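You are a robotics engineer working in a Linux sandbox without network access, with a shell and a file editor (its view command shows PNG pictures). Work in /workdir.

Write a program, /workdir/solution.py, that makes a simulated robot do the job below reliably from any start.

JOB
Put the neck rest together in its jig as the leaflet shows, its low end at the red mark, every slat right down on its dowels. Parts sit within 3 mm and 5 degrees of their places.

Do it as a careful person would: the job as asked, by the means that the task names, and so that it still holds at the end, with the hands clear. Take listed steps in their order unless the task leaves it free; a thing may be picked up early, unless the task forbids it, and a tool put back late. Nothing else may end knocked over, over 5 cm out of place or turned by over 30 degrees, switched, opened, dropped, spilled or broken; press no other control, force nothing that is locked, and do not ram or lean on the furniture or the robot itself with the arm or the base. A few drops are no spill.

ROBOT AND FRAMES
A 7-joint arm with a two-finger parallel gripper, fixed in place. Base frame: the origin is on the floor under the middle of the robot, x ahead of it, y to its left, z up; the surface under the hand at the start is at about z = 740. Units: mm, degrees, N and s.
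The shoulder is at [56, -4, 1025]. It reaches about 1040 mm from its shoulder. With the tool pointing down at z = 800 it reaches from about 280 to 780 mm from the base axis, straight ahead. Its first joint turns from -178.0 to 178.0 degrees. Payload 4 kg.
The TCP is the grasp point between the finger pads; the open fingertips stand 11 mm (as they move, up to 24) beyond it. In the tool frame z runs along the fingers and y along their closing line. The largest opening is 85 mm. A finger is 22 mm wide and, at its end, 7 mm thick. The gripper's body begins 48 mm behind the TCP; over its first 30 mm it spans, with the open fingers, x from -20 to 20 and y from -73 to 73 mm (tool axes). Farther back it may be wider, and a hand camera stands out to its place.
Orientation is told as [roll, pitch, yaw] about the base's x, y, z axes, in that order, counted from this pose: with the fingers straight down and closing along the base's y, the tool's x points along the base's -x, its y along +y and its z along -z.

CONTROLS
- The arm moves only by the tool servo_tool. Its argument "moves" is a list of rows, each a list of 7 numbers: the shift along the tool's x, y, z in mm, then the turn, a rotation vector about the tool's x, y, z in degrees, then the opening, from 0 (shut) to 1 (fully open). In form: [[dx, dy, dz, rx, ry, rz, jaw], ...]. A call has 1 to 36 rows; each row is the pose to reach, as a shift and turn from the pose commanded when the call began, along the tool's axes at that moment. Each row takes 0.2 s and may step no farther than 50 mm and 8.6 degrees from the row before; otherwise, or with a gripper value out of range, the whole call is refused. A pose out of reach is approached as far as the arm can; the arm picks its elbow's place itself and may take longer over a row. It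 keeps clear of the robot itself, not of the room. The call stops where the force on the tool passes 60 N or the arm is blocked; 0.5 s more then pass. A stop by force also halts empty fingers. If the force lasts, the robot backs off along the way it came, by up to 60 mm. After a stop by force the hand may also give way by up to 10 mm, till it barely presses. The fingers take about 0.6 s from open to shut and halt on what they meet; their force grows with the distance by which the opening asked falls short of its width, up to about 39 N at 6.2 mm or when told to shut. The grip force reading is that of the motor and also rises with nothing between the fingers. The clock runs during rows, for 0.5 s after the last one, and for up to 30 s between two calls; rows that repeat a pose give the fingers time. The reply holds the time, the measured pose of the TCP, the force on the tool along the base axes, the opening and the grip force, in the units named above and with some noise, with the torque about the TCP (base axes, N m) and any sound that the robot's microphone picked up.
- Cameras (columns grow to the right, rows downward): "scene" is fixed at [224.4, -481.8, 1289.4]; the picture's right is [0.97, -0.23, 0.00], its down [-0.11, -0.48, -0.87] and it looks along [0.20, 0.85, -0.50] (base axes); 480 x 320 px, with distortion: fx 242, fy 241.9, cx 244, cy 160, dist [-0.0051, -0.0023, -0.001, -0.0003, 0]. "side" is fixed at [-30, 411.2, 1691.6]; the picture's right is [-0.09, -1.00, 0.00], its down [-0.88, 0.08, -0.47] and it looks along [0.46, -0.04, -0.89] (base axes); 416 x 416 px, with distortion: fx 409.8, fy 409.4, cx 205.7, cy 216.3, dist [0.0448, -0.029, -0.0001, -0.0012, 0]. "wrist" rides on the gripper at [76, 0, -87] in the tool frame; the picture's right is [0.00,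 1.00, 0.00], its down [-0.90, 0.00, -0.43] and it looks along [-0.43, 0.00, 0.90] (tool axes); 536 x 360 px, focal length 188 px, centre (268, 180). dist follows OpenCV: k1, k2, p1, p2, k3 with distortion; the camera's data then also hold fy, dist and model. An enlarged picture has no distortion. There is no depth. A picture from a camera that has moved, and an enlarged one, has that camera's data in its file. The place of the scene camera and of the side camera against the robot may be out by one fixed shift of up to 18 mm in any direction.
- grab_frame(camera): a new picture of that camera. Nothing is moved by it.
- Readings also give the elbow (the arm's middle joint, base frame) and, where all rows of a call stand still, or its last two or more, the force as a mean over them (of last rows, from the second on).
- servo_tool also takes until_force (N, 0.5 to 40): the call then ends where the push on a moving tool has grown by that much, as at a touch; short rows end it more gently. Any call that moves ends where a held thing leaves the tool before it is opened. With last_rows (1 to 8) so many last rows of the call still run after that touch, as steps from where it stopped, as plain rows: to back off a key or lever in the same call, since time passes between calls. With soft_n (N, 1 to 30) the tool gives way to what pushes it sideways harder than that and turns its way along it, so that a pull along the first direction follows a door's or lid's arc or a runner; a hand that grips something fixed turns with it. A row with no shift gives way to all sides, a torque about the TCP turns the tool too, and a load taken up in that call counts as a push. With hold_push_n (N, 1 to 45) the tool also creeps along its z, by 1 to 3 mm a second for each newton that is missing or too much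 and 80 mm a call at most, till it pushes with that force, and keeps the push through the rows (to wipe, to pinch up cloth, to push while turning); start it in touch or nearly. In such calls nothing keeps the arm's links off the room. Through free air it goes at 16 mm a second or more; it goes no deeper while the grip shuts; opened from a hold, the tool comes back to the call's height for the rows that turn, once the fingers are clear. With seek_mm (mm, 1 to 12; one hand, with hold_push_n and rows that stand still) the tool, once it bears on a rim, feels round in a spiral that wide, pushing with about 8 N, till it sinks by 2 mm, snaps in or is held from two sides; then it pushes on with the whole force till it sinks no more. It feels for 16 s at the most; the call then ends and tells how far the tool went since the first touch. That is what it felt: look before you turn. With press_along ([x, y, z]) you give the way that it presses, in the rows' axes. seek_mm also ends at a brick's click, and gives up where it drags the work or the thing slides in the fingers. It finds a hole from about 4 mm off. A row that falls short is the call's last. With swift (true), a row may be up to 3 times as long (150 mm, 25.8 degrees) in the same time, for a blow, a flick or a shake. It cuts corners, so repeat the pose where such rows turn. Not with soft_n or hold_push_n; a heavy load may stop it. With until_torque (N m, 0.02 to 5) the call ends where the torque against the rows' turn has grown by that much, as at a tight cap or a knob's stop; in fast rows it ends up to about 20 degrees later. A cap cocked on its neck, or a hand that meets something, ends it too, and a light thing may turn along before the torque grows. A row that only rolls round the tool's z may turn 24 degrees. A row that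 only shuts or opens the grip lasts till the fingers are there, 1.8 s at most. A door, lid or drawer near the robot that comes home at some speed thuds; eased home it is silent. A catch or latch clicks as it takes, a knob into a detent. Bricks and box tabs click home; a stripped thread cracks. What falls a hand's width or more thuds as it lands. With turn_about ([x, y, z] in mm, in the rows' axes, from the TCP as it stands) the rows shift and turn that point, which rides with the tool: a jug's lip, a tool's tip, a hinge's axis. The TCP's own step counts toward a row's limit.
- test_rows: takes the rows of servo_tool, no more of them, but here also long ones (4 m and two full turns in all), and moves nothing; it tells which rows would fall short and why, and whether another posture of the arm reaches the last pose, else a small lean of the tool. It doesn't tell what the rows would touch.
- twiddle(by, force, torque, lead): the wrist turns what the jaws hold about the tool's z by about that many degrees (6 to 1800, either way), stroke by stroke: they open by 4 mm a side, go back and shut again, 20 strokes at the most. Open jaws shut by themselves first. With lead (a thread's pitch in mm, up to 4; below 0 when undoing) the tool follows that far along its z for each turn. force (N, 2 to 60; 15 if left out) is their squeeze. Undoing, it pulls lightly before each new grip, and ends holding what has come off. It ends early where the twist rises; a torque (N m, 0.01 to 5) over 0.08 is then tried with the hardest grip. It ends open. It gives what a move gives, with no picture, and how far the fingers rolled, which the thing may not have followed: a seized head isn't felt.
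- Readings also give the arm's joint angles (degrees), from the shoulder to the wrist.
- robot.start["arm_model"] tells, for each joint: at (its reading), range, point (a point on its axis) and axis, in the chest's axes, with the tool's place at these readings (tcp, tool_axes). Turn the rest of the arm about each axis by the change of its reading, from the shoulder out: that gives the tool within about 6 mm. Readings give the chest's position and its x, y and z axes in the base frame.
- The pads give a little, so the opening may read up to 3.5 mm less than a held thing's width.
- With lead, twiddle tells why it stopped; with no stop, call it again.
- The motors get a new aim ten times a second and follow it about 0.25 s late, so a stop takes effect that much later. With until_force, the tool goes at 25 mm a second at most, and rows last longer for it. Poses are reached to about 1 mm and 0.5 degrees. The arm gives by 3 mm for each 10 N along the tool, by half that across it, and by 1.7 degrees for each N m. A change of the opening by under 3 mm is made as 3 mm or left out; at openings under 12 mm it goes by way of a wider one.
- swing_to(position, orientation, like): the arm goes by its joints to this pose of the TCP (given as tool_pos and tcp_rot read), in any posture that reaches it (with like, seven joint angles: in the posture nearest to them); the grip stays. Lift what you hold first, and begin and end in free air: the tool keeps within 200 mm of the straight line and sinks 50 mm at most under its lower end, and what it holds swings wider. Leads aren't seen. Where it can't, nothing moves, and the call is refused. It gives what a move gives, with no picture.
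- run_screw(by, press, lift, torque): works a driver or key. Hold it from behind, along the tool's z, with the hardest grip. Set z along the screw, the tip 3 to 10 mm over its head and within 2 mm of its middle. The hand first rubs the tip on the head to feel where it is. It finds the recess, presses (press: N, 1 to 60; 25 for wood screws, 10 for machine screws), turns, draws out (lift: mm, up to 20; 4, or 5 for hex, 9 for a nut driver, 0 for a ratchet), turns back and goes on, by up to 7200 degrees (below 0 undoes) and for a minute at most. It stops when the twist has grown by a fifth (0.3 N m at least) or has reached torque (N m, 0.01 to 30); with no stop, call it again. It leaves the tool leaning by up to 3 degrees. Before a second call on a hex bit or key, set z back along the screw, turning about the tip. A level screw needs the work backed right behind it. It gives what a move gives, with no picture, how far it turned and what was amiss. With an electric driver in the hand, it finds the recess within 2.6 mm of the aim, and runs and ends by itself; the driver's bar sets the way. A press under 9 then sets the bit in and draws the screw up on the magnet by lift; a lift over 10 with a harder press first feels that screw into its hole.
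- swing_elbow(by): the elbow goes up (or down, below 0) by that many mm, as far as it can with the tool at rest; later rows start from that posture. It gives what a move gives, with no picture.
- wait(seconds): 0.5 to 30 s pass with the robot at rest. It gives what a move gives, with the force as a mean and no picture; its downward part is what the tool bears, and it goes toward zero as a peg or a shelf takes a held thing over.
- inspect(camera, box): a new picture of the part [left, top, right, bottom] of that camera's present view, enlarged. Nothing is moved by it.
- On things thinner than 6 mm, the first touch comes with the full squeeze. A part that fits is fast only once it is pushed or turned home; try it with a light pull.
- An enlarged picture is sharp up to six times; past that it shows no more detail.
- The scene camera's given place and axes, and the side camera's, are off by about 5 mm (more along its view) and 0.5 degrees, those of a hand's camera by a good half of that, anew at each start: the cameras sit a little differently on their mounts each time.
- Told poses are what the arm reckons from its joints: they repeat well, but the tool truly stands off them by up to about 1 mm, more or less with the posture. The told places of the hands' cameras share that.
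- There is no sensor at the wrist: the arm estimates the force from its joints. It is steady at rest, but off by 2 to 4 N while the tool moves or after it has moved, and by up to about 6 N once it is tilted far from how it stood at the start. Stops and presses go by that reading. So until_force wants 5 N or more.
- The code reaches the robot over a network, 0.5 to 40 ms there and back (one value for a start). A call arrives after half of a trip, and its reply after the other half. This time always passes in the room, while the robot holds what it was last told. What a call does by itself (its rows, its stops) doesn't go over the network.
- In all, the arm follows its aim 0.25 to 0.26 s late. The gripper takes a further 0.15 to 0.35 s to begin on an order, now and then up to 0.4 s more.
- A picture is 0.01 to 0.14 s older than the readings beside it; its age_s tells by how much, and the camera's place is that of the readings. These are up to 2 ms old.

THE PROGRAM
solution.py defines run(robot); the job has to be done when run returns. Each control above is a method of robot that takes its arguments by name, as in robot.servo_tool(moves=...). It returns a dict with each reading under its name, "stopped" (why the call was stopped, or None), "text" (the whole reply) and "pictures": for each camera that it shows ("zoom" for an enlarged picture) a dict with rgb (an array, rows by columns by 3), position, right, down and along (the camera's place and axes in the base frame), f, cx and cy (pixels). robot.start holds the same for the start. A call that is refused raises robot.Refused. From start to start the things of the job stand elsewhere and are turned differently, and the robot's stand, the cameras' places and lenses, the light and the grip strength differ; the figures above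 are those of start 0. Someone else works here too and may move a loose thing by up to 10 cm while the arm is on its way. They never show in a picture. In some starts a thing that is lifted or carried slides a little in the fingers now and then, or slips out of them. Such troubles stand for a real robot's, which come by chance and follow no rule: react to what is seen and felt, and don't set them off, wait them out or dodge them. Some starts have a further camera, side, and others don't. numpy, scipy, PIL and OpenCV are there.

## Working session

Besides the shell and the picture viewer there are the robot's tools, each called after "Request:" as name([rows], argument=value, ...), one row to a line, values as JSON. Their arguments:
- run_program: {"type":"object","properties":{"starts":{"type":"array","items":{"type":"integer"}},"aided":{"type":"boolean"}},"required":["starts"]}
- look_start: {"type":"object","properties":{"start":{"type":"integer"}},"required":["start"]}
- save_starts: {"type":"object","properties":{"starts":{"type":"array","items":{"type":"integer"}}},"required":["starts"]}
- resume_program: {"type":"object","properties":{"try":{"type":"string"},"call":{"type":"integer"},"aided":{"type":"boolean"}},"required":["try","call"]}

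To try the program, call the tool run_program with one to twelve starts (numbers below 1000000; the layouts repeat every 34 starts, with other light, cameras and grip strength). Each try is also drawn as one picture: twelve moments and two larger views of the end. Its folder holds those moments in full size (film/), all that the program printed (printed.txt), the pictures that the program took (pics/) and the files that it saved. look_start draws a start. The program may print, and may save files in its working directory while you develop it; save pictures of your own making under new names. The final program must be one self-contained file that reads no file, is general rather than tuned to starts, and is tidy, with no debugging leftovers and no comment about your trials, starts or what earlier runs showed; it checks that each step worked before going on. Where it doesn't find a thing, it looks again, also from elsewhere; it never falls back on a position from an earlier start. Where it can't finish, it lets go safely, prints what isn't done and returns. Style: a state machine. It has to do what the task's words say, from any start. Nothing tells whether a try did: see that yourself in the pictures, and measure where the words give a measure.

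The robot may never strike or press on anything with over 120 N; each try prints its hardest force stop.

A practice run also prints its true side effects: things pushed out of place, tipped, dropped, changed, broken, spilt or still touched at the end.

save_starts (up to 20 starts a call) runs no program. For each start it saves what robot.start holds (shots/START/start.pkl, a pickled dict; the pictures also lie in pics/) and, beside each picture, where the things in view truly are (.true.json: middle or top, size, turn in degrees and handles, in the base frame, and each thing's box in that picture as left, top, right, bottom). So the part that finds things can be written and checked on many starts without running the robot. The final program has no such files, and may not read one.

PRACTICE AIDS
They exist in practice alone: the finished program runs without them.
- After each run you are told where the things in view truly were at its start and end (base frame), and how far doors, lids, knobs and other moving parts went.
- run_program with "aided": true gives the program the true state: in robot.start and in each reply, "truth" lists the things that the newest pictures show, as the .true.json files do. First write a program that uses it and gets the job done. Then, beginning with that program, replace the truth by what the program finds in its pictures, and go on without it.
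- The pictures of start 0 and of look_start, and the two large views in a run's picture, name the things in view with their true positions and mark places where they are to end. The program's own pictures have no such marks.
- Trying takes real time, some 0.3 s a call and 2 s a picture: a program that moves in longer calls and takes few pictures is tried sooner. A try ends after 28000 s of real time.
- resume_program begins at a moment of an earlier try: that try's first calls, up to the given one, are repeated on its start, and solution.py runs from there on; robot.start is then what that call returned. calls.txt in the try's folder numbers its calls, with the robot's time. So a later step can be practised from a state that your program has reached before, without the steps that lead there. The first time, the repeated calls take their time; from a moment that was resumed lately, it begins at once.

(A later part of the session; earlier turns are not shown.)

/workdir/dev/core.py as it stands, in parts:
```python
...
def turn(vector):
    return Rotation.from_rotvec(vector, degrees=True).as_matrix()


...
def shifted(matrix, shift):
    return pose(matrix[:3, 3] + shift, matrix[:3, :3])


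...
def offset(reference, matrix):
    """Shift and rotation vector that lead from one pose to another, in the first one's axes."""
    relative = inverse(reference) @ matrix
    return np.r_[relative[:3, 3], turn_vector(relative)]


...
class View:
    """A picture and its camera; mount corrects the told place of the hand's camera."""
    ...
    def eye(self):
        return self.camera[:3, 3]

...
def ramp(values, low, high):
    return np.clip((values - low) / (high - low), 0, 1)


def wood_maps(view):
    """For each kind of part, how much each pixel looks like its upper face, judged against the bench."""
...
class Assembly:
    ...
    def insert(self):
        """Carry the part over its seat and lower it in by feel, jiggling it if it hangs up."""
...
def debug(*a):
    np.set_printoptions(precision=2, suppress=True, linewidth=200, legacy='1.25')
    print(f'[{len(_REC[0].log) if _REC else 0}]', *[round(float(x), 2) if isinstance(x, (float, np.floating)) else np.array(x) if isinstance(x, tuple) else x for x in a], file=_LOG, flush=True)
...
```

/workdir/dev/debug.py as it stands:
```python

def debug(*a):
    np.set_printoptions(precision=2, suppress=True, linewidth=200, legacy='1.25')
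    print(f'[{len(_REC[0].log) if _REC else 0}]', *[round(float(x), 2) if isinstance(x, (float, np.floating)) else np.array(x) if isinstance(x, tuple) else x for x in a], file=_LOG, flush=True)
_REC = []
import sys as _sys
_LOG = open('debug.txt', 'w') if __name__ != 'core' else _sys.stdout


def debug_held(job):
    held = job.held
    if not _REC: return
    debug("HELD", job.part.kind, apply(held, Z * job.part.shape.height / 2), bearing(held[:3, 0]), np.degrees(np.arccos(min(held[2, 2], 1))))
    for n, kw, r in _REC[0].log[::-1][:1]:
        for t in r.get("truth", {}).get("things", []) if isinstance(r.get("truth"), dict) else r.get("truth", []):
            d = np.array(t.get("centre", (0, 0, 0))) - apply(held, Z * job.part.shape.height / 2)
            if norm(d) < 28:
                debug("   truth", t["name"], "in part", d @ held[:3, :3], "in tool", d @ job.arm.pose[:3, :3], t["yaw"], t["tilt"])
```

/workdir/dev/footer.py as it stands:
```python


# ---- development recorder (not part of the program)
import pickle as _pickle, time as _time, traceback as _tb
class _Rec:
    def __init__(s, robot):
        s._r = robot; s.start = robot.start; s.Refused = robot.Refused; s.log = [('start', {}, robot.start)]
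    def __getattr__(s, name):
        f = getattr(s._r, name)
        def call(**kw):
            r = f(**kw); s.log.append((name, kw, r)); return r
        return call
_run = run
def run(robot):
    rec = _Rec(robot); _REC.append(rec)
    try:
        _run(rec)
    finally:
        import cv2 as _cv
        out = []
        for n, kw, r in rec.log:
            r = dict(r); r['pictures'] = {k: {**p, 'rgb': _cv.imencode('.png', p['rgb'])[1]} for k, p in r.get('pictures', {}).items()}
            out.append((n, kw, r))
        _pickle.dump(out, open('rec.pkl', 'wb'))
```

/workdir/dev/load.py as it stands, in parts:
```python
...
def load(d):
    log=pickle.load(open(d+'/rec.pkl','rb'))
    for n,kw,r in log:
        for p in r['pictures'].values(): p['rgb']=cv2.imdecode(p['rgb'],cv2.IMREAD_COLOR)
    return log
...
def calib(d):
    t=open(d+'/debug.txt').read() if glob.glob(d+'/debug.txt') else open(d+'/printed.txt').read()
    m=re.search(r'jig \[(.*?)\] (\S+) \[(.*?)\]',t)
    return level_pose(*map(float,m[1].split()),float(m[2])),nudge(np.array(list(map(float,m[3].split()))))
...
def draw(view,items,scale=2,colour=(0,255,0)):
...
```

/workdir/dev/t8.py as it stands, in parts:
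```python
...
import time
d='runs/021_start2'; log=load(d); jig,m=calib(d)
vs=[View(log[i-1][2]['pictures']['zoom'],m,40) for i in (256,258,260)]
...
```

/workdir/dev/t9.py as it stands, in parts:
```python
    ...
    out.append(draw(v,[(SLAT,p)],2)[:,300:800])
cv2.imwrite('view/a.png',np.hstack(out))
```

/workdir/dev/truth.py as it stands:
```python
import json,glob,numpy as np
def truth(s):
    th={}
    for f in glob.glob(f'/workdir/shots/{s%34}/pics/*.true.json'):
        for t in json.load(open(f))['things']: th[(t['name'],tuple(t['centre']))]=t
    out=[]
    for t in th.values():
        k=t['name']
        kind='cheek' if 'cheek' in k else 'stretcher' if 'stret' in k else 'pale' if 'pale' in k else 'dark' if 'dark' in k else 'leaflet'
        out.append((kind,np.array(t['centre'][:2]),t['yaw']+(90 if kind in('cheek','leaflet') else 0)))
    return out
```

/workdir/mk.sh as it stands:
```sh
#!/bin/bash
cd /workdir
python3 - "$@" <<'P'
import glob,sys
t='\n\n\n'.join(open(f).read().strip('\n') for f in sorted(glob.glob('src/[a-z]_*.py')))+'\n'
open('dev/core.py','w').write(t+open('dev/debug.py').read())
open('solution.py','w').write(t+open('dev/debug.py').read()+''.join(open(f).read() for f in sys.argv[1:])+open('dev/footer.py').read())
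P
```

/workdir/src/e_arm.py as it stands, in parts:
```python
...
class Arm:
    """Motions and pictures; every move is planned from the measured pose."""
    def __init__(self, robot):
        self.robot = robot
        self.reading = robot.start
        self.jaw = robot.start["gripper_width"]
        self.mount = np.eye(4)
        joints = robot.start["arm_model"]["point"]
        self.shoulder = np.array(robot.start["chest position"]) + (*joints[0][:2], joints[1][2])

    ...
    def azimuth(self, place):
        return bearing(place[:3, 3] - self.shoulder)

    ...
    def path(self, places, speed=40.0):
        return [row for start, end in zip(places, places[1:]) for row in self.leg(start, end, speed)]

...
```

```bash
cd /workdir && python3 - <<'P'
import sys; sys.path.insert(0,'dev')
from load import *
log=load('runs/021_start2')
for i in (387,388,389,390):
    print(i,log[i-1][2]['text'].replace('\n',' | ')); print([k for k in log[i-1][2]])
print(log[0][2]['arm_model'])
P
grep -E "== step|insert [TF]" runs/021_start2/debug.txt | cut -c1-200 | tail -22
```

```text
387 time: 879.4 | tool_pos: [355.0, 293.0, 899.1] | tcp_rot: [-17.0, 17.8, 130.4] | contact_force: [3.2, -0.1, 1.3] | moment: [-0.03, 0.34, -0.1] | gripper_width: 38.0 | grasp_force: 0.1 | joint angles: [110.5, 34.9, 71.9, 121.4, -26.9, 32.3, -72.8] | elbow: [-16.9, 233.0, 1367.3] | joints allow a turn about the tool's z of: [0.0, 0.0] | chest position: [-0.1, 0.1, 1024.8] | chest axes: [[1.0, 0.0, 0.0], [0.0, 1.0, 0.0], [0.0, 0.0, 1.0]]
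['stopped', 'text', 'time', 'tool_pos', 'tcp_rot', 'contact_force', 'moment', 'gripper_width', 'grasp_force', 'joint angles', 'elbow', "joints allow a turn about the tool's z of", 'chest position', 'chest axes', 'truth', 'pictures']
388 time: 880.4 | tool_pos: [354.9, 293.1, 899.1] | tcp_rot: [-16.9, 17.9, 130.4] | contact_force: [2.2, -0.5, 0.4] | moment: [0.03, 0.02, -0.14] | gripper_width: 38.0 | grasp_force: 0.0 | joint angles: [109.4, 33.5, 69.4, 121.3, -23.1, 31.4, -76.6] | elbow: [-10.1, 227.0, 1373.1] | out of reach, approached as far as the arm can: row 1 | chest position: [-0.1, 0.1, 1024.8] | chest axes: [[1.0, 0.0, 0.0], [0.0, 1.0, 0.0], [0.0, 0.0, 1.0]]
['stopped', 'text', 'time', 'tool_pos', 'tcp_rot', 'contact_force', 'moment', 'gripper_width', 'grasp_force', 'joint angles', 'elbow', 'out of reach, approached as far as the arm can', 'chest position', 'chest axes', 'truth', 'pictures']
389 time: 881.6 | tool_pos: [354.9, 293.1, 899.1] | tcp_rot: [-16.9, 17.9, 130.4] | contact_force: [2.1, -0.5, 0.3] | moment: [0.04, 0.0, -0.13] | gripper_width: 40.9 | grasp_force: 0.1 | joint angles: [109.4, 33.5, 69.4, 121.3, -23.1, 31.4, -76.6] | elbow: [-10.1, 227.0, 1373.1] | out of reach, approached as far as the arm can: row 1 (row 1: the arm would meet the robot's body; short by 5.0 mm and 0.0 degrees) | joints allow a turn about the tool's z of: [10.0, 0.0] | chest position: [-0.1, 0.1, 1024.8] | chest axes: [[1.0, 0.0, 0.0], [0.0, 1.0, 0.0], [0.0, 0.0, 1.0]]
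['stopped', 'text', 'time', 'tool_pos', 'tcp_rot', 'contact_force', 'moment', 'gripper_width', 'grasp_force', 'joint angles', 'elbow', 'out of reach, approached as far as the arm can', "joints allow a turn about the tool's z of", 'chest position', 'chest axes', 'truth', 'pictures']
390 time: 882.3 | tool_pos: [354.9, 293.1, 899.1] | tcp_rot: [-16.9, 17.9, 130.4] | contact_force: [2.1, -0.5, 0.3] | moment: [0.06, 0.01, -0.13] | gripper_width: 40.9 | grasp_force: 0.0 | joint angles: [109.4, 33.5, 69.4, 121.3, -23.1, 31.4, -76.6] | elbow: [-10.1, 227.0, 1373.1] | out of reach, approached as far as the arm can: row 1 (row 1: the arm would meet the robot's body; short by 8.0 mm and 0.0 degrees) | joints allow a turn about the tool's z of: [10.0, 0.0] | chest position: [-0.1, 0.1, 1024.8] | chest axes: [[1.0, 0.0, 0.0], [0.0, 1.0, 0.0], [0.0, 0.0, 1.0]]
['stopped', 'text', 'time', 'tool_pos', 'tcp_rot', 'contact_force', 'moment', 'gripper_width', 'grasp_force', 'joint angles', 'elbow', 'out of reach, approached as far as the arm can', "joints allow a turn about the tool's z of", 'chest position', 'chest axes', 'truth', 'pictures']
{'at': [82.33, 21.6, -3.72, 87.66, 1.45, 70.78, 93.74], 'range': [[-175.0, 175.0], [-126.0, 126.0], [-175.0, 175.0], [2.0, 145.0], [-175.0, 175.0], [-117.0, 117.0], [-175.0, 175.0]], 'point': [[60.0, 0.0, -128.4], [65.3, -0.7, 0.0], [82.0, 75.2, 195.6], [86.0, 152.4, 391.4], [92.4, 349.3, 322.9], [98.8, 449.1, 288.1], [98.6, 449.1, 120.6]], 'axis': [[0.0, 0.0, 1.0], [-0.991, 0.1335, 0.0], [-0.0492, -0.3648, -0.9298], [-0.997, 0.0735, 0.0239], [-0.0616, -0.9423, 0.3291], [-0.9979, 0.0652, 0.0], [0.0, -0.0001, 1.0]], 'slides': [False, False, False, False, False, False, False], 'tcp': [98.6, 449.1, -21.4], 'tool_axes': [[-1.0, -0.0001, 0.0], [-0.0001, 1.0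, 0.0001], [0.0, 0.0001, -1.0]]}
[70] == step 1 stretcher [312.05 360.36 755.93] roll -34.09 hand [-7.45  0.   38.33] [ 0.31 -0.   -0.95] 24.0 6.22 True 0 0
[87] insert True [-0.37  0.    4.11 -0.11  0.52 -0.15] [0.1, -0.8, 2.1] [75.4, 39.9, 26.0, 111.1, 1.8, 35.0, -101.1]
[96] == step 2 cheek [136.48 618.12 739.68] roll 0.0 hand [17.6   0.   59.22] [ 0.31 -0.   -0.95] 30.0 2.09 True 0 0
[114] == step 2 cheek [184.31 566.24 765.89] roll 90.82 hand [-7.58 18.36 80.9 ] [ 0.14 -0.93 -0.35] 18.0 15.76 False 90 0
[139] == step 2 cheek [391.79 311.2  780.36] roll 0.08 hand [20.84  0.   58.54] [ 0.17 -0.   -0.98] 30.0 2.02 True 0 0
[154] insert True [ 0.25  0.15  0.9  -0.09 -0.14  0.12] [1.1, 0.1, 1.8] [41.8, 38.6, 15.7, 102.0, -23.4, 32.7, 33.8]
[158] == step 3 cheek [ 70.08 680.43 739.68] roll 0.0 hand [17.6   0.   59.22] [ 0.31 -0.   -0.95] 30.0 2.6 True 0 0
[170] insert False [ 0.21 -0.48 -0.26 -0.13 -0.02  0.22] [-1.4, -2.6, 4.2] [62.2, 35.2, 6.6, 111.7, -0.2, 15.3, -12.2]
[174] == step 4 pale [509.87 182.37 739.68] roll 0.0 hand [-4.08  0.   27.05] [ 0.17 -0.   -0.98] 39.0 3.77 True 0 0
[194] == step 4 pale [438.68 199.21 792.53] roll -45.87 hand [ 7.26 -0.   27.75] [-0.31  0.   -0.95] 39.0 5.53 True 0 0
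[208] insert True [-0.42  0.04 12.64 -0.02 -0.14  0.04] [-0.2, -1.9, 0.6] [100.8, 39.8, 58.4, 123.6, -27.4, 32.8, -72.9]
[218] == step 5 dark [705.44 109.02 739.68] roll 0.0 hand [-7.26  0.   27.75] [ 0.31 -0.   -0.95] 39.0 2.01 True 0 0
[231] insert False [-0.16 -0.44  7.64 -0.08 -0.    0.26] [0.1, -1.8, 0.3] [86.5, 33.0, 36.4, 121.7, 1.9, 24.5, -104.0]
[239] == step 6 pale [259.16 588.98 739.68] roll 0.0 hand [-7.26  0.   27.75] [ 0.31 -0.   -0.95] 39.0 1.94 True 0 0
[268] == step 6 pale [582.94  90.97 779.17] roll -87.37 hand [  7.45 -26.84   7.5 ] [-0.31  0.95 -0.  ] 25.0 15.6 False -90 -50
[292] == step 6 pale [580.36 156.27 739.68] roll -0.0 hand [-7.26  0.   31.25] [ 0.31 -0.   -0.95] 37.0 4.77 True 0 0
[307] insert True [ 0.51 -0.8  14.97 -0.07  0.06  0.01] [1.5, -3.1, 0.1] [97.2, 35.1, 51.2, 121.3, -12.5, 22.7, -91.5]
[324] == step 6 pale [379.7  307.67 806.13] roll 15.37 hand [-7.26  0.   34.25] [ 0.31 -0.   -0.95] 33.0 8.67 True 0 0
[339] insert False [ 0.2  -0.17  7.6   0.03  0.09 -0.14] [2.6, -2.4, 1.8] [86.3, 31.6, 35.9, 121.7, 7.4, 19.3, -110.0]
[354] == step 6 pale [372.6  302.31 808.94] roll 9.84 hand [ 7.26 -0.   31.25] [-0.31  0.   -0.95] 39.0 4.59 True 0 0
[370] insert True [ 0.01 -0.56 11.03 -0.34 -0.38  0.2 ] [0.3, -2.4, 3.7] [101.6, 42.3, 62.3, 121.4, -41.3, 26.2, -62.5]
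[376] insert True [-0.67 -0.13 10.64 -0.58  0.13  0.33] [1.3, -2.2, 1.0] [101.3, 42.9, 61.1, 122.0, -41.8, 24.6, -62.7]
```

View /workdir/runs/021_start2/film.png

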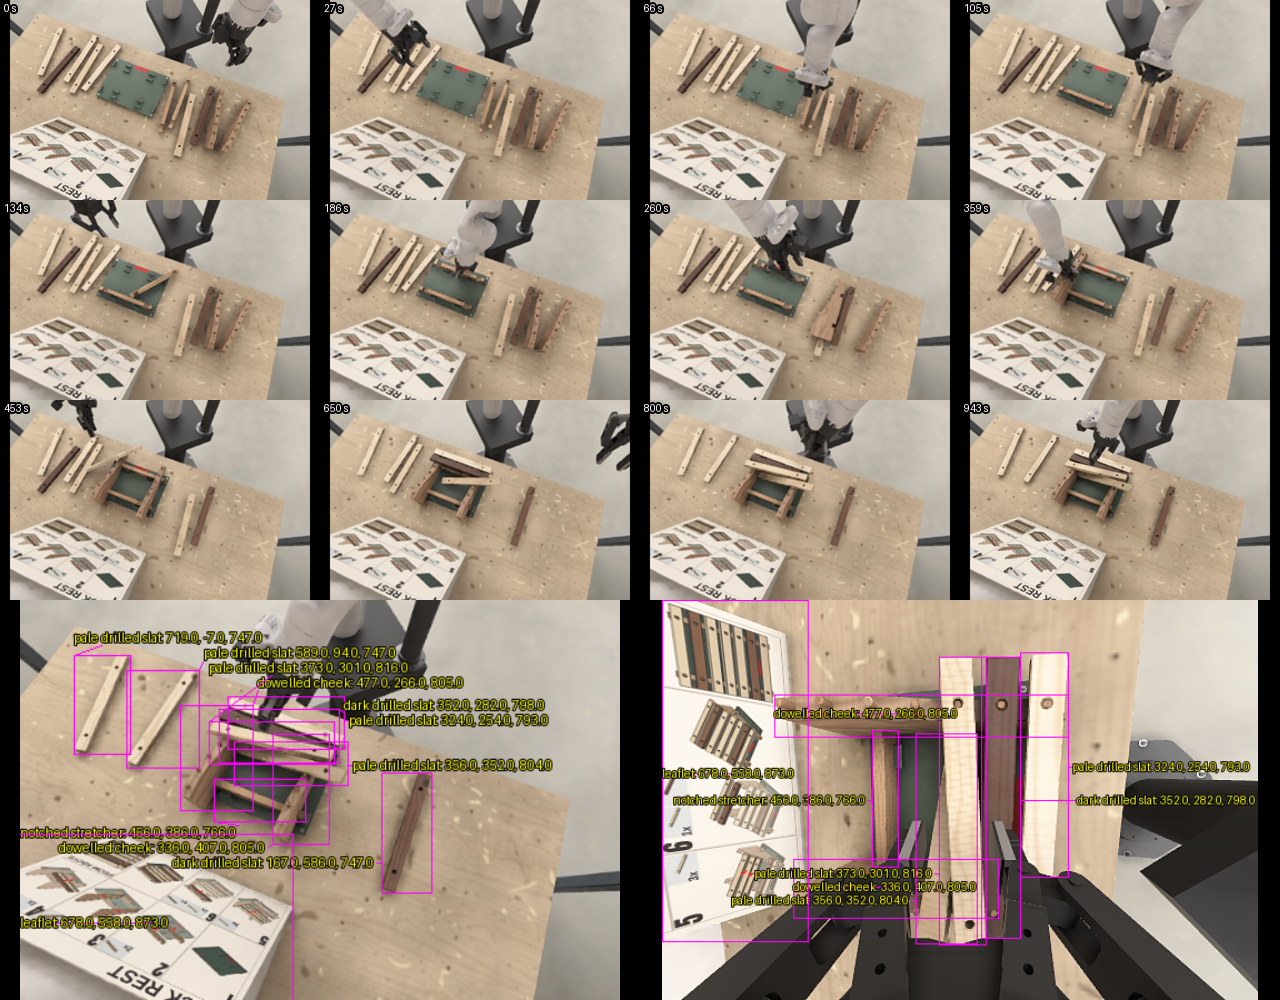

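```bash
cd /workdir && tail -n +385 runs/021_start2/calls.txt | head -8 | cut -c1-150; cat > dev/unstick_main.py <<'P'


def run(robot):
    arm = Arm.__new__(Arm); arm.robot = robot; arm.reading = robot.wait(seconds=0.5); arm.jaw = 40
    arm.shoulder = np.array([60., 0, 1025])
    print(arm.reading['joint angles'], arm.reading['tool_pos'])
    for a in range(0, 360, 45):
        for dz in (0, 25):
            s = turn(Z * (a + arm.azimuth(arm.pose))) @ (25, 0, dz)
            r = robot.test_rows(moves=[[*offset(arm.pose, shifted(arm.pose, s)).tolist(), 0.5]])
            print(a, dz, r['text'][:150])
    for ax in np.vstack([np.eye(3), -np.eye(3)]):
        r = robot.test_rows(moves=[[0, 0, 0, *(ax * 8).tolist(), 0.5]])
        print(ax, r['text'][:150])
    for by in (200, 200, -30, 30, 200):
        arm.reading = robot.swing_elbow(by=by)
        print(by, arm.reading['joint angles'], arm.reading['elbow'])
    try:
        r = robot.swing_to(position=[380, 308, 1060], orientation=[0, 0, -135], like=[45, 20, 0, 90, 0, 70, 0])
        print(r['text'])
    except robot.Refused as e:
        print('refused', e)
P
./mk.sh dev/unstick_main.py
```

```text
385 877.7 s servo_tool
386 879.4 s servo_tool
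387 880.4 s swing_elbow
388 881.6 s servo_tool
389 882.3 s servo_tool
390 883.0 s servo_tool
391 883.7 s servo_tool
392 884.4 s servo_tool
```

Request:
resume_program(try="021_start2", call=388, aided=true)

```text
start 2: the program ran to its end; ended at 892 s after 29 calls; force stops 0; side effects: none; picture: runs/022_start2/film.png
truly, at the start (base frame, mm): notched stretcher middle [296.0, 485.0, 754.0], turned 50.0 degrees; notched stretcher middle [241.0, 494.0, 754.0], turned 45.0 degrees; dowelled cheek middle [136.0, 617.0, 793.0], turned -44.0 degrees; dowelled cheek middle [69.0, 679.0, 793.0], turned -61.0 degrees; pale drilled slat middle [510.0, 182.0, 747.0], turned 36.0 degrees; dark drilled slat middle [705.0, 108.0, 747.0], turned 37.0 degrees; pale drilled slat middle [579.0, 156.0, 747.0], turned 45.0 degrees; pale drilled slat middle [589.0, 94.0, 747.0], turned 43.0 degrees; pale drilled slat middle [259.0, 588.0, 747.0], turned 50.0 degrees; dark drilled slat middle [168.0, 585.0, 747.0], turned 45.0 degrees; pale drilled slat middle [719.0, -7.0, 747.0], turned -124.0 degrees
truly, at the end (base frame, mm): notched stretcher middle [456.0, 386.0, 766.0], turned -45.0 degrees; notched stretcher middle [357.0, 287.0, 766.0], turned -45.0 degrees; dowelled cheek middle [477.0, 266.0, 805.0], turned -45.0 degrees; dowelled cheek middle [336.0, 407.0, 805.0], turned -45.0 degrees; pale drilled slat middle [324.0, 254.0, 793.0], turned -45.0 degrees; dark drilled slat middle [352.0, 282.0, 798.0], turned -45.0 degrees; pale drilled slat middle [373.0, 301.0, 816.0], turned 140.0 degrees; pale drilled slat middle [589.0, 94.0, 747.0], turned 43.0 degrees; pale drilled slat middle [356.0, 352.0, 804.0], turned -48.0 degrees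; dark drilled slat middle [167.0, 586.0, 747.0], turned 45.0 degrees; pale drilled slat middle [719.0, -7.0, 747.0], turned -124.0 degrees; leaflet middle [678.0, 558.0, 873.0], turned -45.0 degrees
 would fall short: row 1 (row 1: the arm would meet the robot's body; short by 25.0 mm and 0.0 degrees; another posture of the arm reaches the last pos
135 25 would fall short: row 1 (row 1: the arm would meet the robot's body; short by 35.0 mm and 0.0 degrees; another posture of the arm reaches the last pos
180 0 would fall short: row 1 (row 1: the arm would meet the robot's body; short by 25.0 mm and 0.0 degrees; another posture of the arm reaches the last pos
180 25 would fall short: row 1 (row 1: the arm would meet the robot's body; short by 35.0 mm and 0.0 degrees; another posture of the arm reaches the last pos
225 0 would fall short: row 1 (row 1: the arm would meet the robot's body; short by 25.0 mm and 0.0 degrees; another posture of the arm reaches the last pos
225 25 would fall short: row 1 (row 1: the arm would meet the robot's body; short by 35.0 mm and 0.0 degrees; another posture of the arm reaches the last pos
270 0 every row is in reach
270 25 would fall short: row 1 (row 1: the arm would meet the robot's body; short by 35.0 mm and 0.0 degrees; another posture of the arm reaches the last pos
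315 0 every row is in reach
315 25 every row is in reach
[1. 0. 0.] would fall short: row 1 (row 1: the arm would meet the robot's body; short by 0.0 mm and 8.0 degrees; another posture of the arm reaches the last pose
[0. 1. 0.] would fall short: row 1 (row 1: the arm would meet the robot's body; short by 0.0 mm and 6.0 degrees; another posture of the arm reaches the last pose
[0. 0. 1.] every row is in reach
[-1. -0. -0.] every row is in reach
[-0. -1. -0.] would fall short: row 1 (row 1: the arm would meet the robot's body; short by 0.0 mm and 8.0 degrees; another posture of the arm reaches the last pose
[-0. -0. -1.] every row is in reach
200 [109.4, 33.5, 69.4, 121.3, -23.1, 31.4, -76.6] [-10.0, 226.9, 1373.2]
200 [109.4, 33.5, 69.4, 121.3, -23.1, 31.4, -76.6] [-10.0, 226.9, 1373.2]
-30 [110.1, 34.5, 71.1, 121.3, -25.6, 32.1, -74.1] [-14.0, 231.9, 1367.8]
30 [109.6, 33.7, 69.8, 121.3, -23.7, 31.6, -76.0] [-11.0, 227.8, 1372.0]
200 [109.6, 33.7, 69.8, 121.3, -23.7, 31.6, -76.0] [-11.0, 227.8, 1372.0]
time: 891.5
tool_pos: [380.0, 308.0, 1060.2]
tcp_rot: [0.2, 0.1, -135.3]
contact_force: [0.6, -1.3, 0.3]
moment: [0.11, 0.05, -0.19]
gripper_width: 40.9
grasp_force: 0.0
joint angles: [44.6, 18.5, 1.0, 81.4, -0.1, 80.0, 1.2]
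elbow: [159.1, 90.0, 1423.9]
chest position: [-0.1, 0.1, 1024.8]
chest axes: [[1.0, 0.0, 0.0], [0.0, 1.0, 0.0], [0.0, 0.0, 1.0]]
```

```bash
cd /workdir && cat > dev/t10.py <<'P'
from load import *
rows=[]
for d,idx in (('runs/021_start2',(256,258,260)),('runs/021_start22',None),('runs/021_start6',None)):
    log=load(d); jig,m=calib(d)
    if idx is None:
        ks=[int(l[1:l.index(']')]) for l in open(d+'/debug.txt') if 'astray pale' in l]
        print(d,ks)
        if not ks: continue
        idx=[ks[-1]-4,ks[-1]-2,ks[-1]]
    vs=[View(log[i-1][2]['pictures']['zoom'],m,40) for i in idx]
    a=[];b=[];c=[]
    for v in vs:
        colour = cv2.GaussianBlur(v.colour, (0, 0), 1.0)
        light=colour.mean(2); red=colour[...,0]-colour[...,1]; red-=np.median(red)
        k=round(v.focal*0.14)
        top=cv2.morphologyEx(cv2.medianBlur(light,5),cv2.MORPH_TOPHAT,cv2.getStructuringElement(cv2.MORPH_ELLIPSE,(k,k)))
        a.append(draw(v,[],1)); b.append(wood_maps(v)['pale']); c.append(ramp(top,0.06,0.2)*ramp(red,0.05,0.025)*ramp(light-np.median(light),-0.45,-0.25))
    g=lambda i:cv2.cvtColor((i*255).astype(np.uint8),cv2.COLOR_GRAY2BGR)
    rows.append(np.hstack([a[0],g(b[0]),g(c[0])])); rows.append(np.hstack([a[2],g(b[2]),g(c[2])]))
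cv2.imwrite('view/a.png',cv2.resize(np.vstack(rows),None,fx=.7,fy=.7,interpolation=cv2.INTER_AREA))
P
python3 dev/t10.py
```

```text
runs/021_start22 [194, 406]
runs/021_start6 [329]
```

View /workdir/view/a.png

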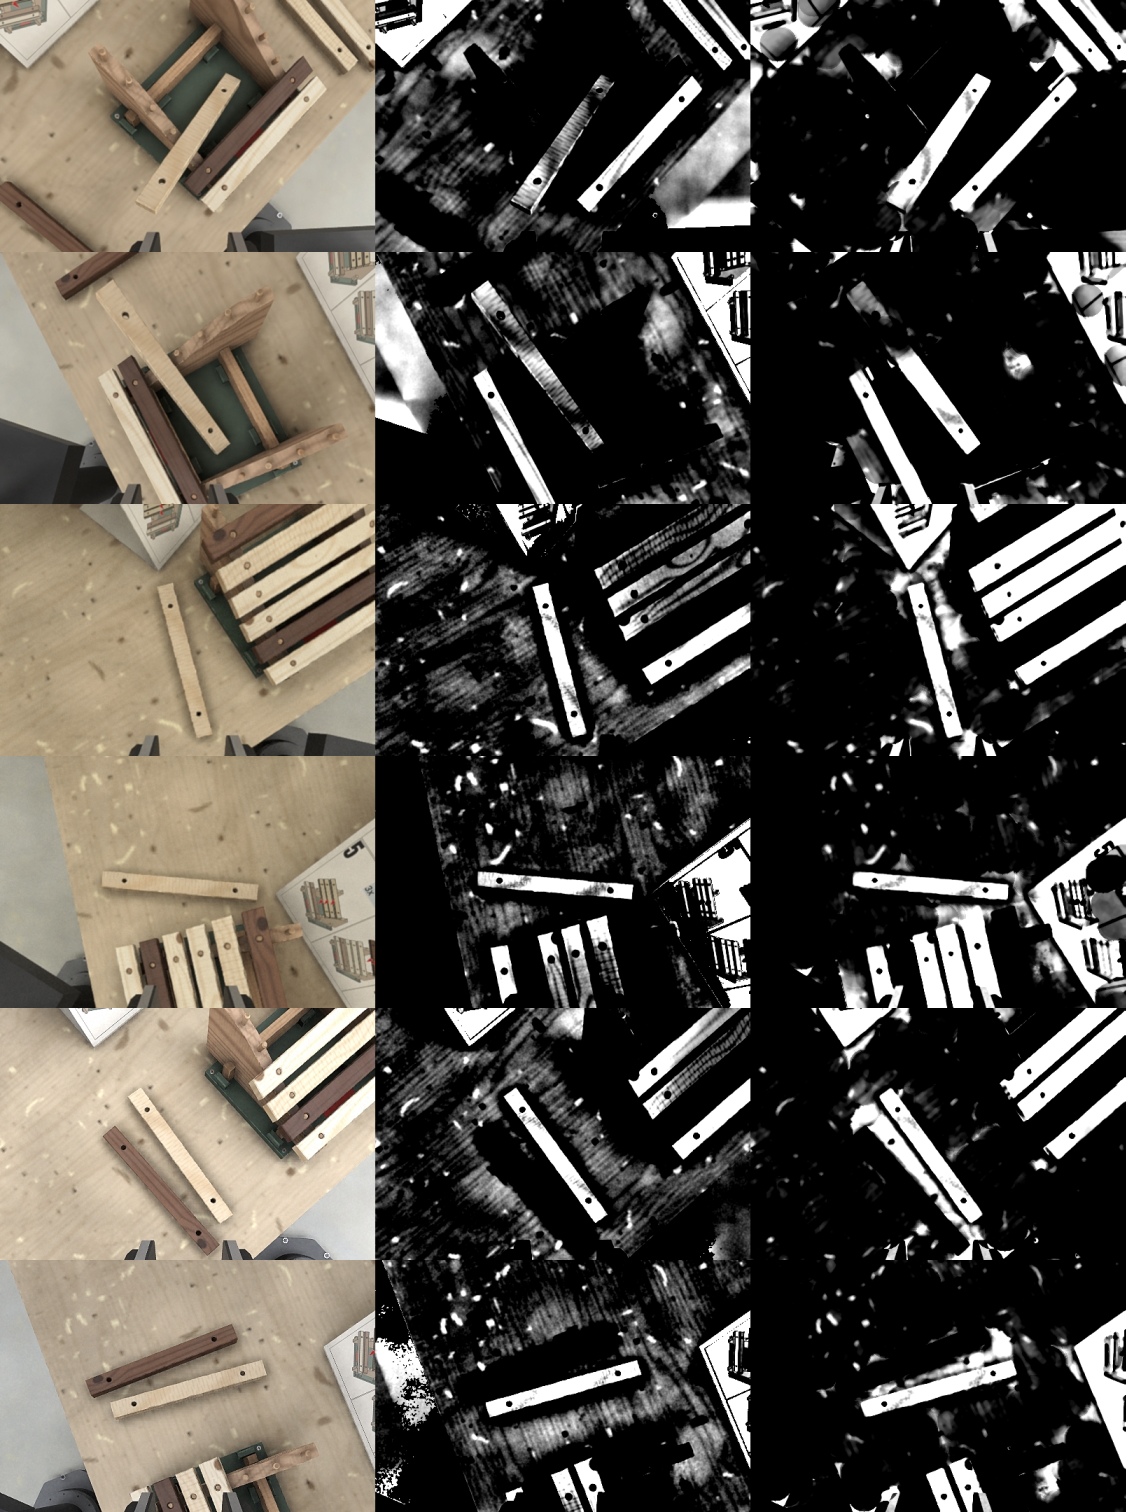

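```bash
cd /workdir && grep -h "astray" runs/01[89]_*/debug.txt runs/02[01]_*/debug.txt | grep -v TROUBLE | cut -c1-150
```

```text
[95] astray stretcher [258.53 448.56 747.29] 41.79 -90.0 sunk -0.0 sil [0.98] [0.37 0.37 0.37 0.37 0.37 0.37]
[51] astray stretcher [476.09 357.34 770.09] -43.18 -90.16 sunk -0.88 sil [0.98] [0.49 0.49 0.49 0.49 0.49 0.49]
[89] astray stretcher [333.85 208.59 748.32] 135.57 90.0 sunk -0.0 sil [0.97] [0.39 0.39 0.39 0.39 0.39 0.39]
[49] astray stretcher [385.7  415.07 750.32] 19.41 0.09 sunk -1.25 sil [0.83] [0.34 0.34 0.34 0.34 0.34 0.34]
[90] astray stretcher [353.05 309.63 760.88] 164.56 -0.15 sunk -0.59 sil [0.81] [0.39 0.39 0.39 0.39 0.39 0.39]
[134] astray cheek [418.94 311.11 789.27] 43.24 -90.61 sunk -0.76 sil [0.89] [0.33 0.33 0.33 0.33 0.33 0.33]
[195] astray cheek [121.65 583.24 752.67] 34.71 79.55 sunk -1.24 sil [0.86] [0.33 0.33 0.33 0.33 0.33 0.29]
[48] astray stretcher [247.15 424.58 740.59] -124.03 0.0 sunk -0.0 sil [0.66] [0.36 0.36 0.36 0.36 0.36 0.36]
[64] astray stretcher [404.16 369.2  762.48] 146.68 -92.92 sunk 0.28 sil [0.98] [0.36 0.36 0.36 0.36 0.36 0.36]
[64] astray stretcher [336.07 501.74 739.7 ] 42.04 0.0 sunk -0.0 sil [0.72] [0.29 0.27 0.27 0.26 0.26 0.25]
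[84] astray stretcher [322.97 370.52 760.04] 4.48 59.83 sunk 0.2 sil [0.95] [0.4 0.4 0.4 0.4 0.4 0.4]
[153] astray cheek [187.87 566.47 764.93] 49.53 89.81 sunk 0.24 sil [0.89] [0.26 0.26 0.14 0.06 0.03 0.02]
[196] astray cheek [803.86 -26.64 749.7 ] 33.55 90.0 sunk -0.0 sil [0.95] [0.29 0.29 0.29 0.29 0.29 0.23]
[289] astray cheek [828.97 -53.73 749.7 ] 41.15 90.0 sunk -0.0 sil [0.95] [0.28 0.28 0.28 0.28 0.28 0.28]
[307] astray cheek [833.76 -55.5  749.7 ] 47.78 90.0 sunk -0.0 sil [0.96] [0.29 0.29 0.29 0.29 0.29 0.29]
[68] astray stretcher [280.16 434.01 769.05] -167.97 -88.18 sunk -1.3 sil [0.93] [0.41 0.41 0.41 0.41 0.41 0.41]
[51] astray stretcher [490.13 443.29 752.6 ] 15.11 1.16 sunk 0.99 sil [0.78] [0.38 0.38 0.38 0.38 0.38 0.38]
[111] astray cheek [599.45 282.22 792.58] 44.8 104.09 sunk -4.88 sil [0.86] [0.1  0.07 0.07 0.07 0.06 0.06]
[115] astray cheek [0.13 0.09 0.09 0.09 0.09 0.08]
[119] astray cheek [0.15 0.15 0.12 0.1  0.1  0.1 ]
[123] astray cheek [495.99 899.3  868.23] 147.51 151.47 sunk 45.39 sil [0.23] [0.21 0.21 0.16 0.15 0.15 0.13]
[94] astray stretcher [436.28 141.31 771.2 ] 163.99 91.3 sunk 0.11 sil [0.96] [0.35 0.35 0.35 0.35 0.34 0.34]
[98] astray pale [436.55 269.   739.49] 179.31 -0.0 sunk -0.0 sil [0.35] [0.46 0.4  0.33 0.26 0.25 0.21]
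[121] astray stretcher [ 503.54 -175.36  747.49] 177.55 90.0 sunk 0.0 sil [0.97] [0.41 0.41 0.41 0.41 0.41 0.41]
[70] astray stretcher [312.05 360.36 755.93] 7.54 -34.09 possible 1.0 sil [0.96] [0.4  0.4  0.39 0.39 0.39 0.39]
[114] astray cheek [184.31 566.24 765.89] 48.1 90.82 possible 1.0 sil [0.87] [0.27 0.27 0.27 0.27 0.27 0.23]
[139] astray cheek [391.79 311.2  780.36] 29.49 0.08 possible 1.0 sil [0.66] [0.33 0.09 0.07 0.07 0.06 0.06]
[194] astray pale [438.68 199.21 792.53] 173.17 -45.87 possible 1.0 sil [0.45] [0.43 0.42 0.42 0.42 0.31 0.19]
[260] astray pale [573.89 551.72 739.68] -44.89 0.0 possible 1.0 sil [0.49] [0.4  0.31 0.27 0.26 0.23 0.22]
[264] astray pale [0.09 0.08 0.07 0.05 0.04 0.04]
[268] astray pale [582.94  90.97 779.17] -136.82 -87.37 possible 1.0 sil [0.36] [0.17 0.09 0.   0.   0.   0.  ]
[279] astray pale [0.04 0.   0.   0.   0.   0.  ]
[284] astray pale [0.07 0.06 0.06 0.05 0.05 0.04]
[288] astray pale [0.07 0.05 0.02 0.   0.   0.  ]
[292] astray pale [341.83 973.1  786.4 ] -42.51 5.91 possible 1.0 sil [0.35] [0.19 0.18 0.13 0.13 0.1  0.1 ]
[354] astray pale [372.6  302.31 808.94] -39.8 9.84 possible 1.0 sil [0.5] [0.46 0.46 0.46 0.45 0.45 0.44]
[48] astray stretcher [310.28 420.15 752.95] 20.84 -0.12 possible 1.0 sil [0.81] [0.33 0.33 0.32 0.32 0.32 0.32]
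[112] astray cheek [398.07 343.71 790.61] 47.77 90.21 possible 1.0 sil [0.9] [0.3 0.3 0.3 0.3 0.3 0.3]
[194] astray pale [301.65 184.23 740.61] 121.9 -0.0 possible 1.0 sil [0.81] [0.23 0.23 0.23 0.22 0.2  0.16]
[233] astray dark [172.82 558.16 740.61] 46.76 -0.0 possible 1.0 sil [0.99] [0.44 0.44 0.43 0.43 0.43 0.43]
[339] astray dark [430.18 401.26 848.33] 143.89 25.8 possible 1.0 sil [0.68] [0.43 0.43 0.43 0.36 0.36 0.36]
[406] astray pale [236.72 494.05 740.61] 27.13 -0.0 possible 1.0 sil [0.84] [0.47 0.47 0.47 0.47 0.47 0.47]
[62] astray stretcher [492.89 446.8  751.89] 13.58 2.11 possible 1.0 sil [0.78] [0.37 0.37 0.37 0.37 0.37 0.37]
[119] astray cheek [600.98 280.3  775.17] 44.83 65.06 possible 1.0 sil [0.89] [0.35 0.35 0.35 0.35 0.31 0.22]
[248] astray dark [660.2  185.51 779.85] 177.93 11.02 possible 1.0 sil [0.73] [0.5  0.5  0.5  0.5  0.5  0.47]
[329] astray pale [367.45 543.55 739.4 ] 39.28 0.0 possible 1.0 sil [0.92] [0.49 0.49 0.49 0.48 0.48 0.48]
[367] astray dark [471.3  509.61 810.4 ] 167.04 44.18 possible 1.0 sil [0.88] [0.43 0.42 0.42 0.2  0.18 0.18]
[71] astray stretcher [444.34 152.04 759.58] -47.03 71.87 possible 1.0 sil [0.97] [0.36 0.35 0.35 0.35 0.35 0.35]
[135] astray cheek [474.57 126.61 774.51] 1.92 40.04 possible 1.0 sil [0.73] [0.14 0.1  0.08 0.08 0.07 0.07]
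[212] astray dark [437.03 -13.45 814.01] -90.5 -64.49 possible 1.0 sil [0.82] [0.45 0.45 0.45 0.41 0.41 0.41]
```

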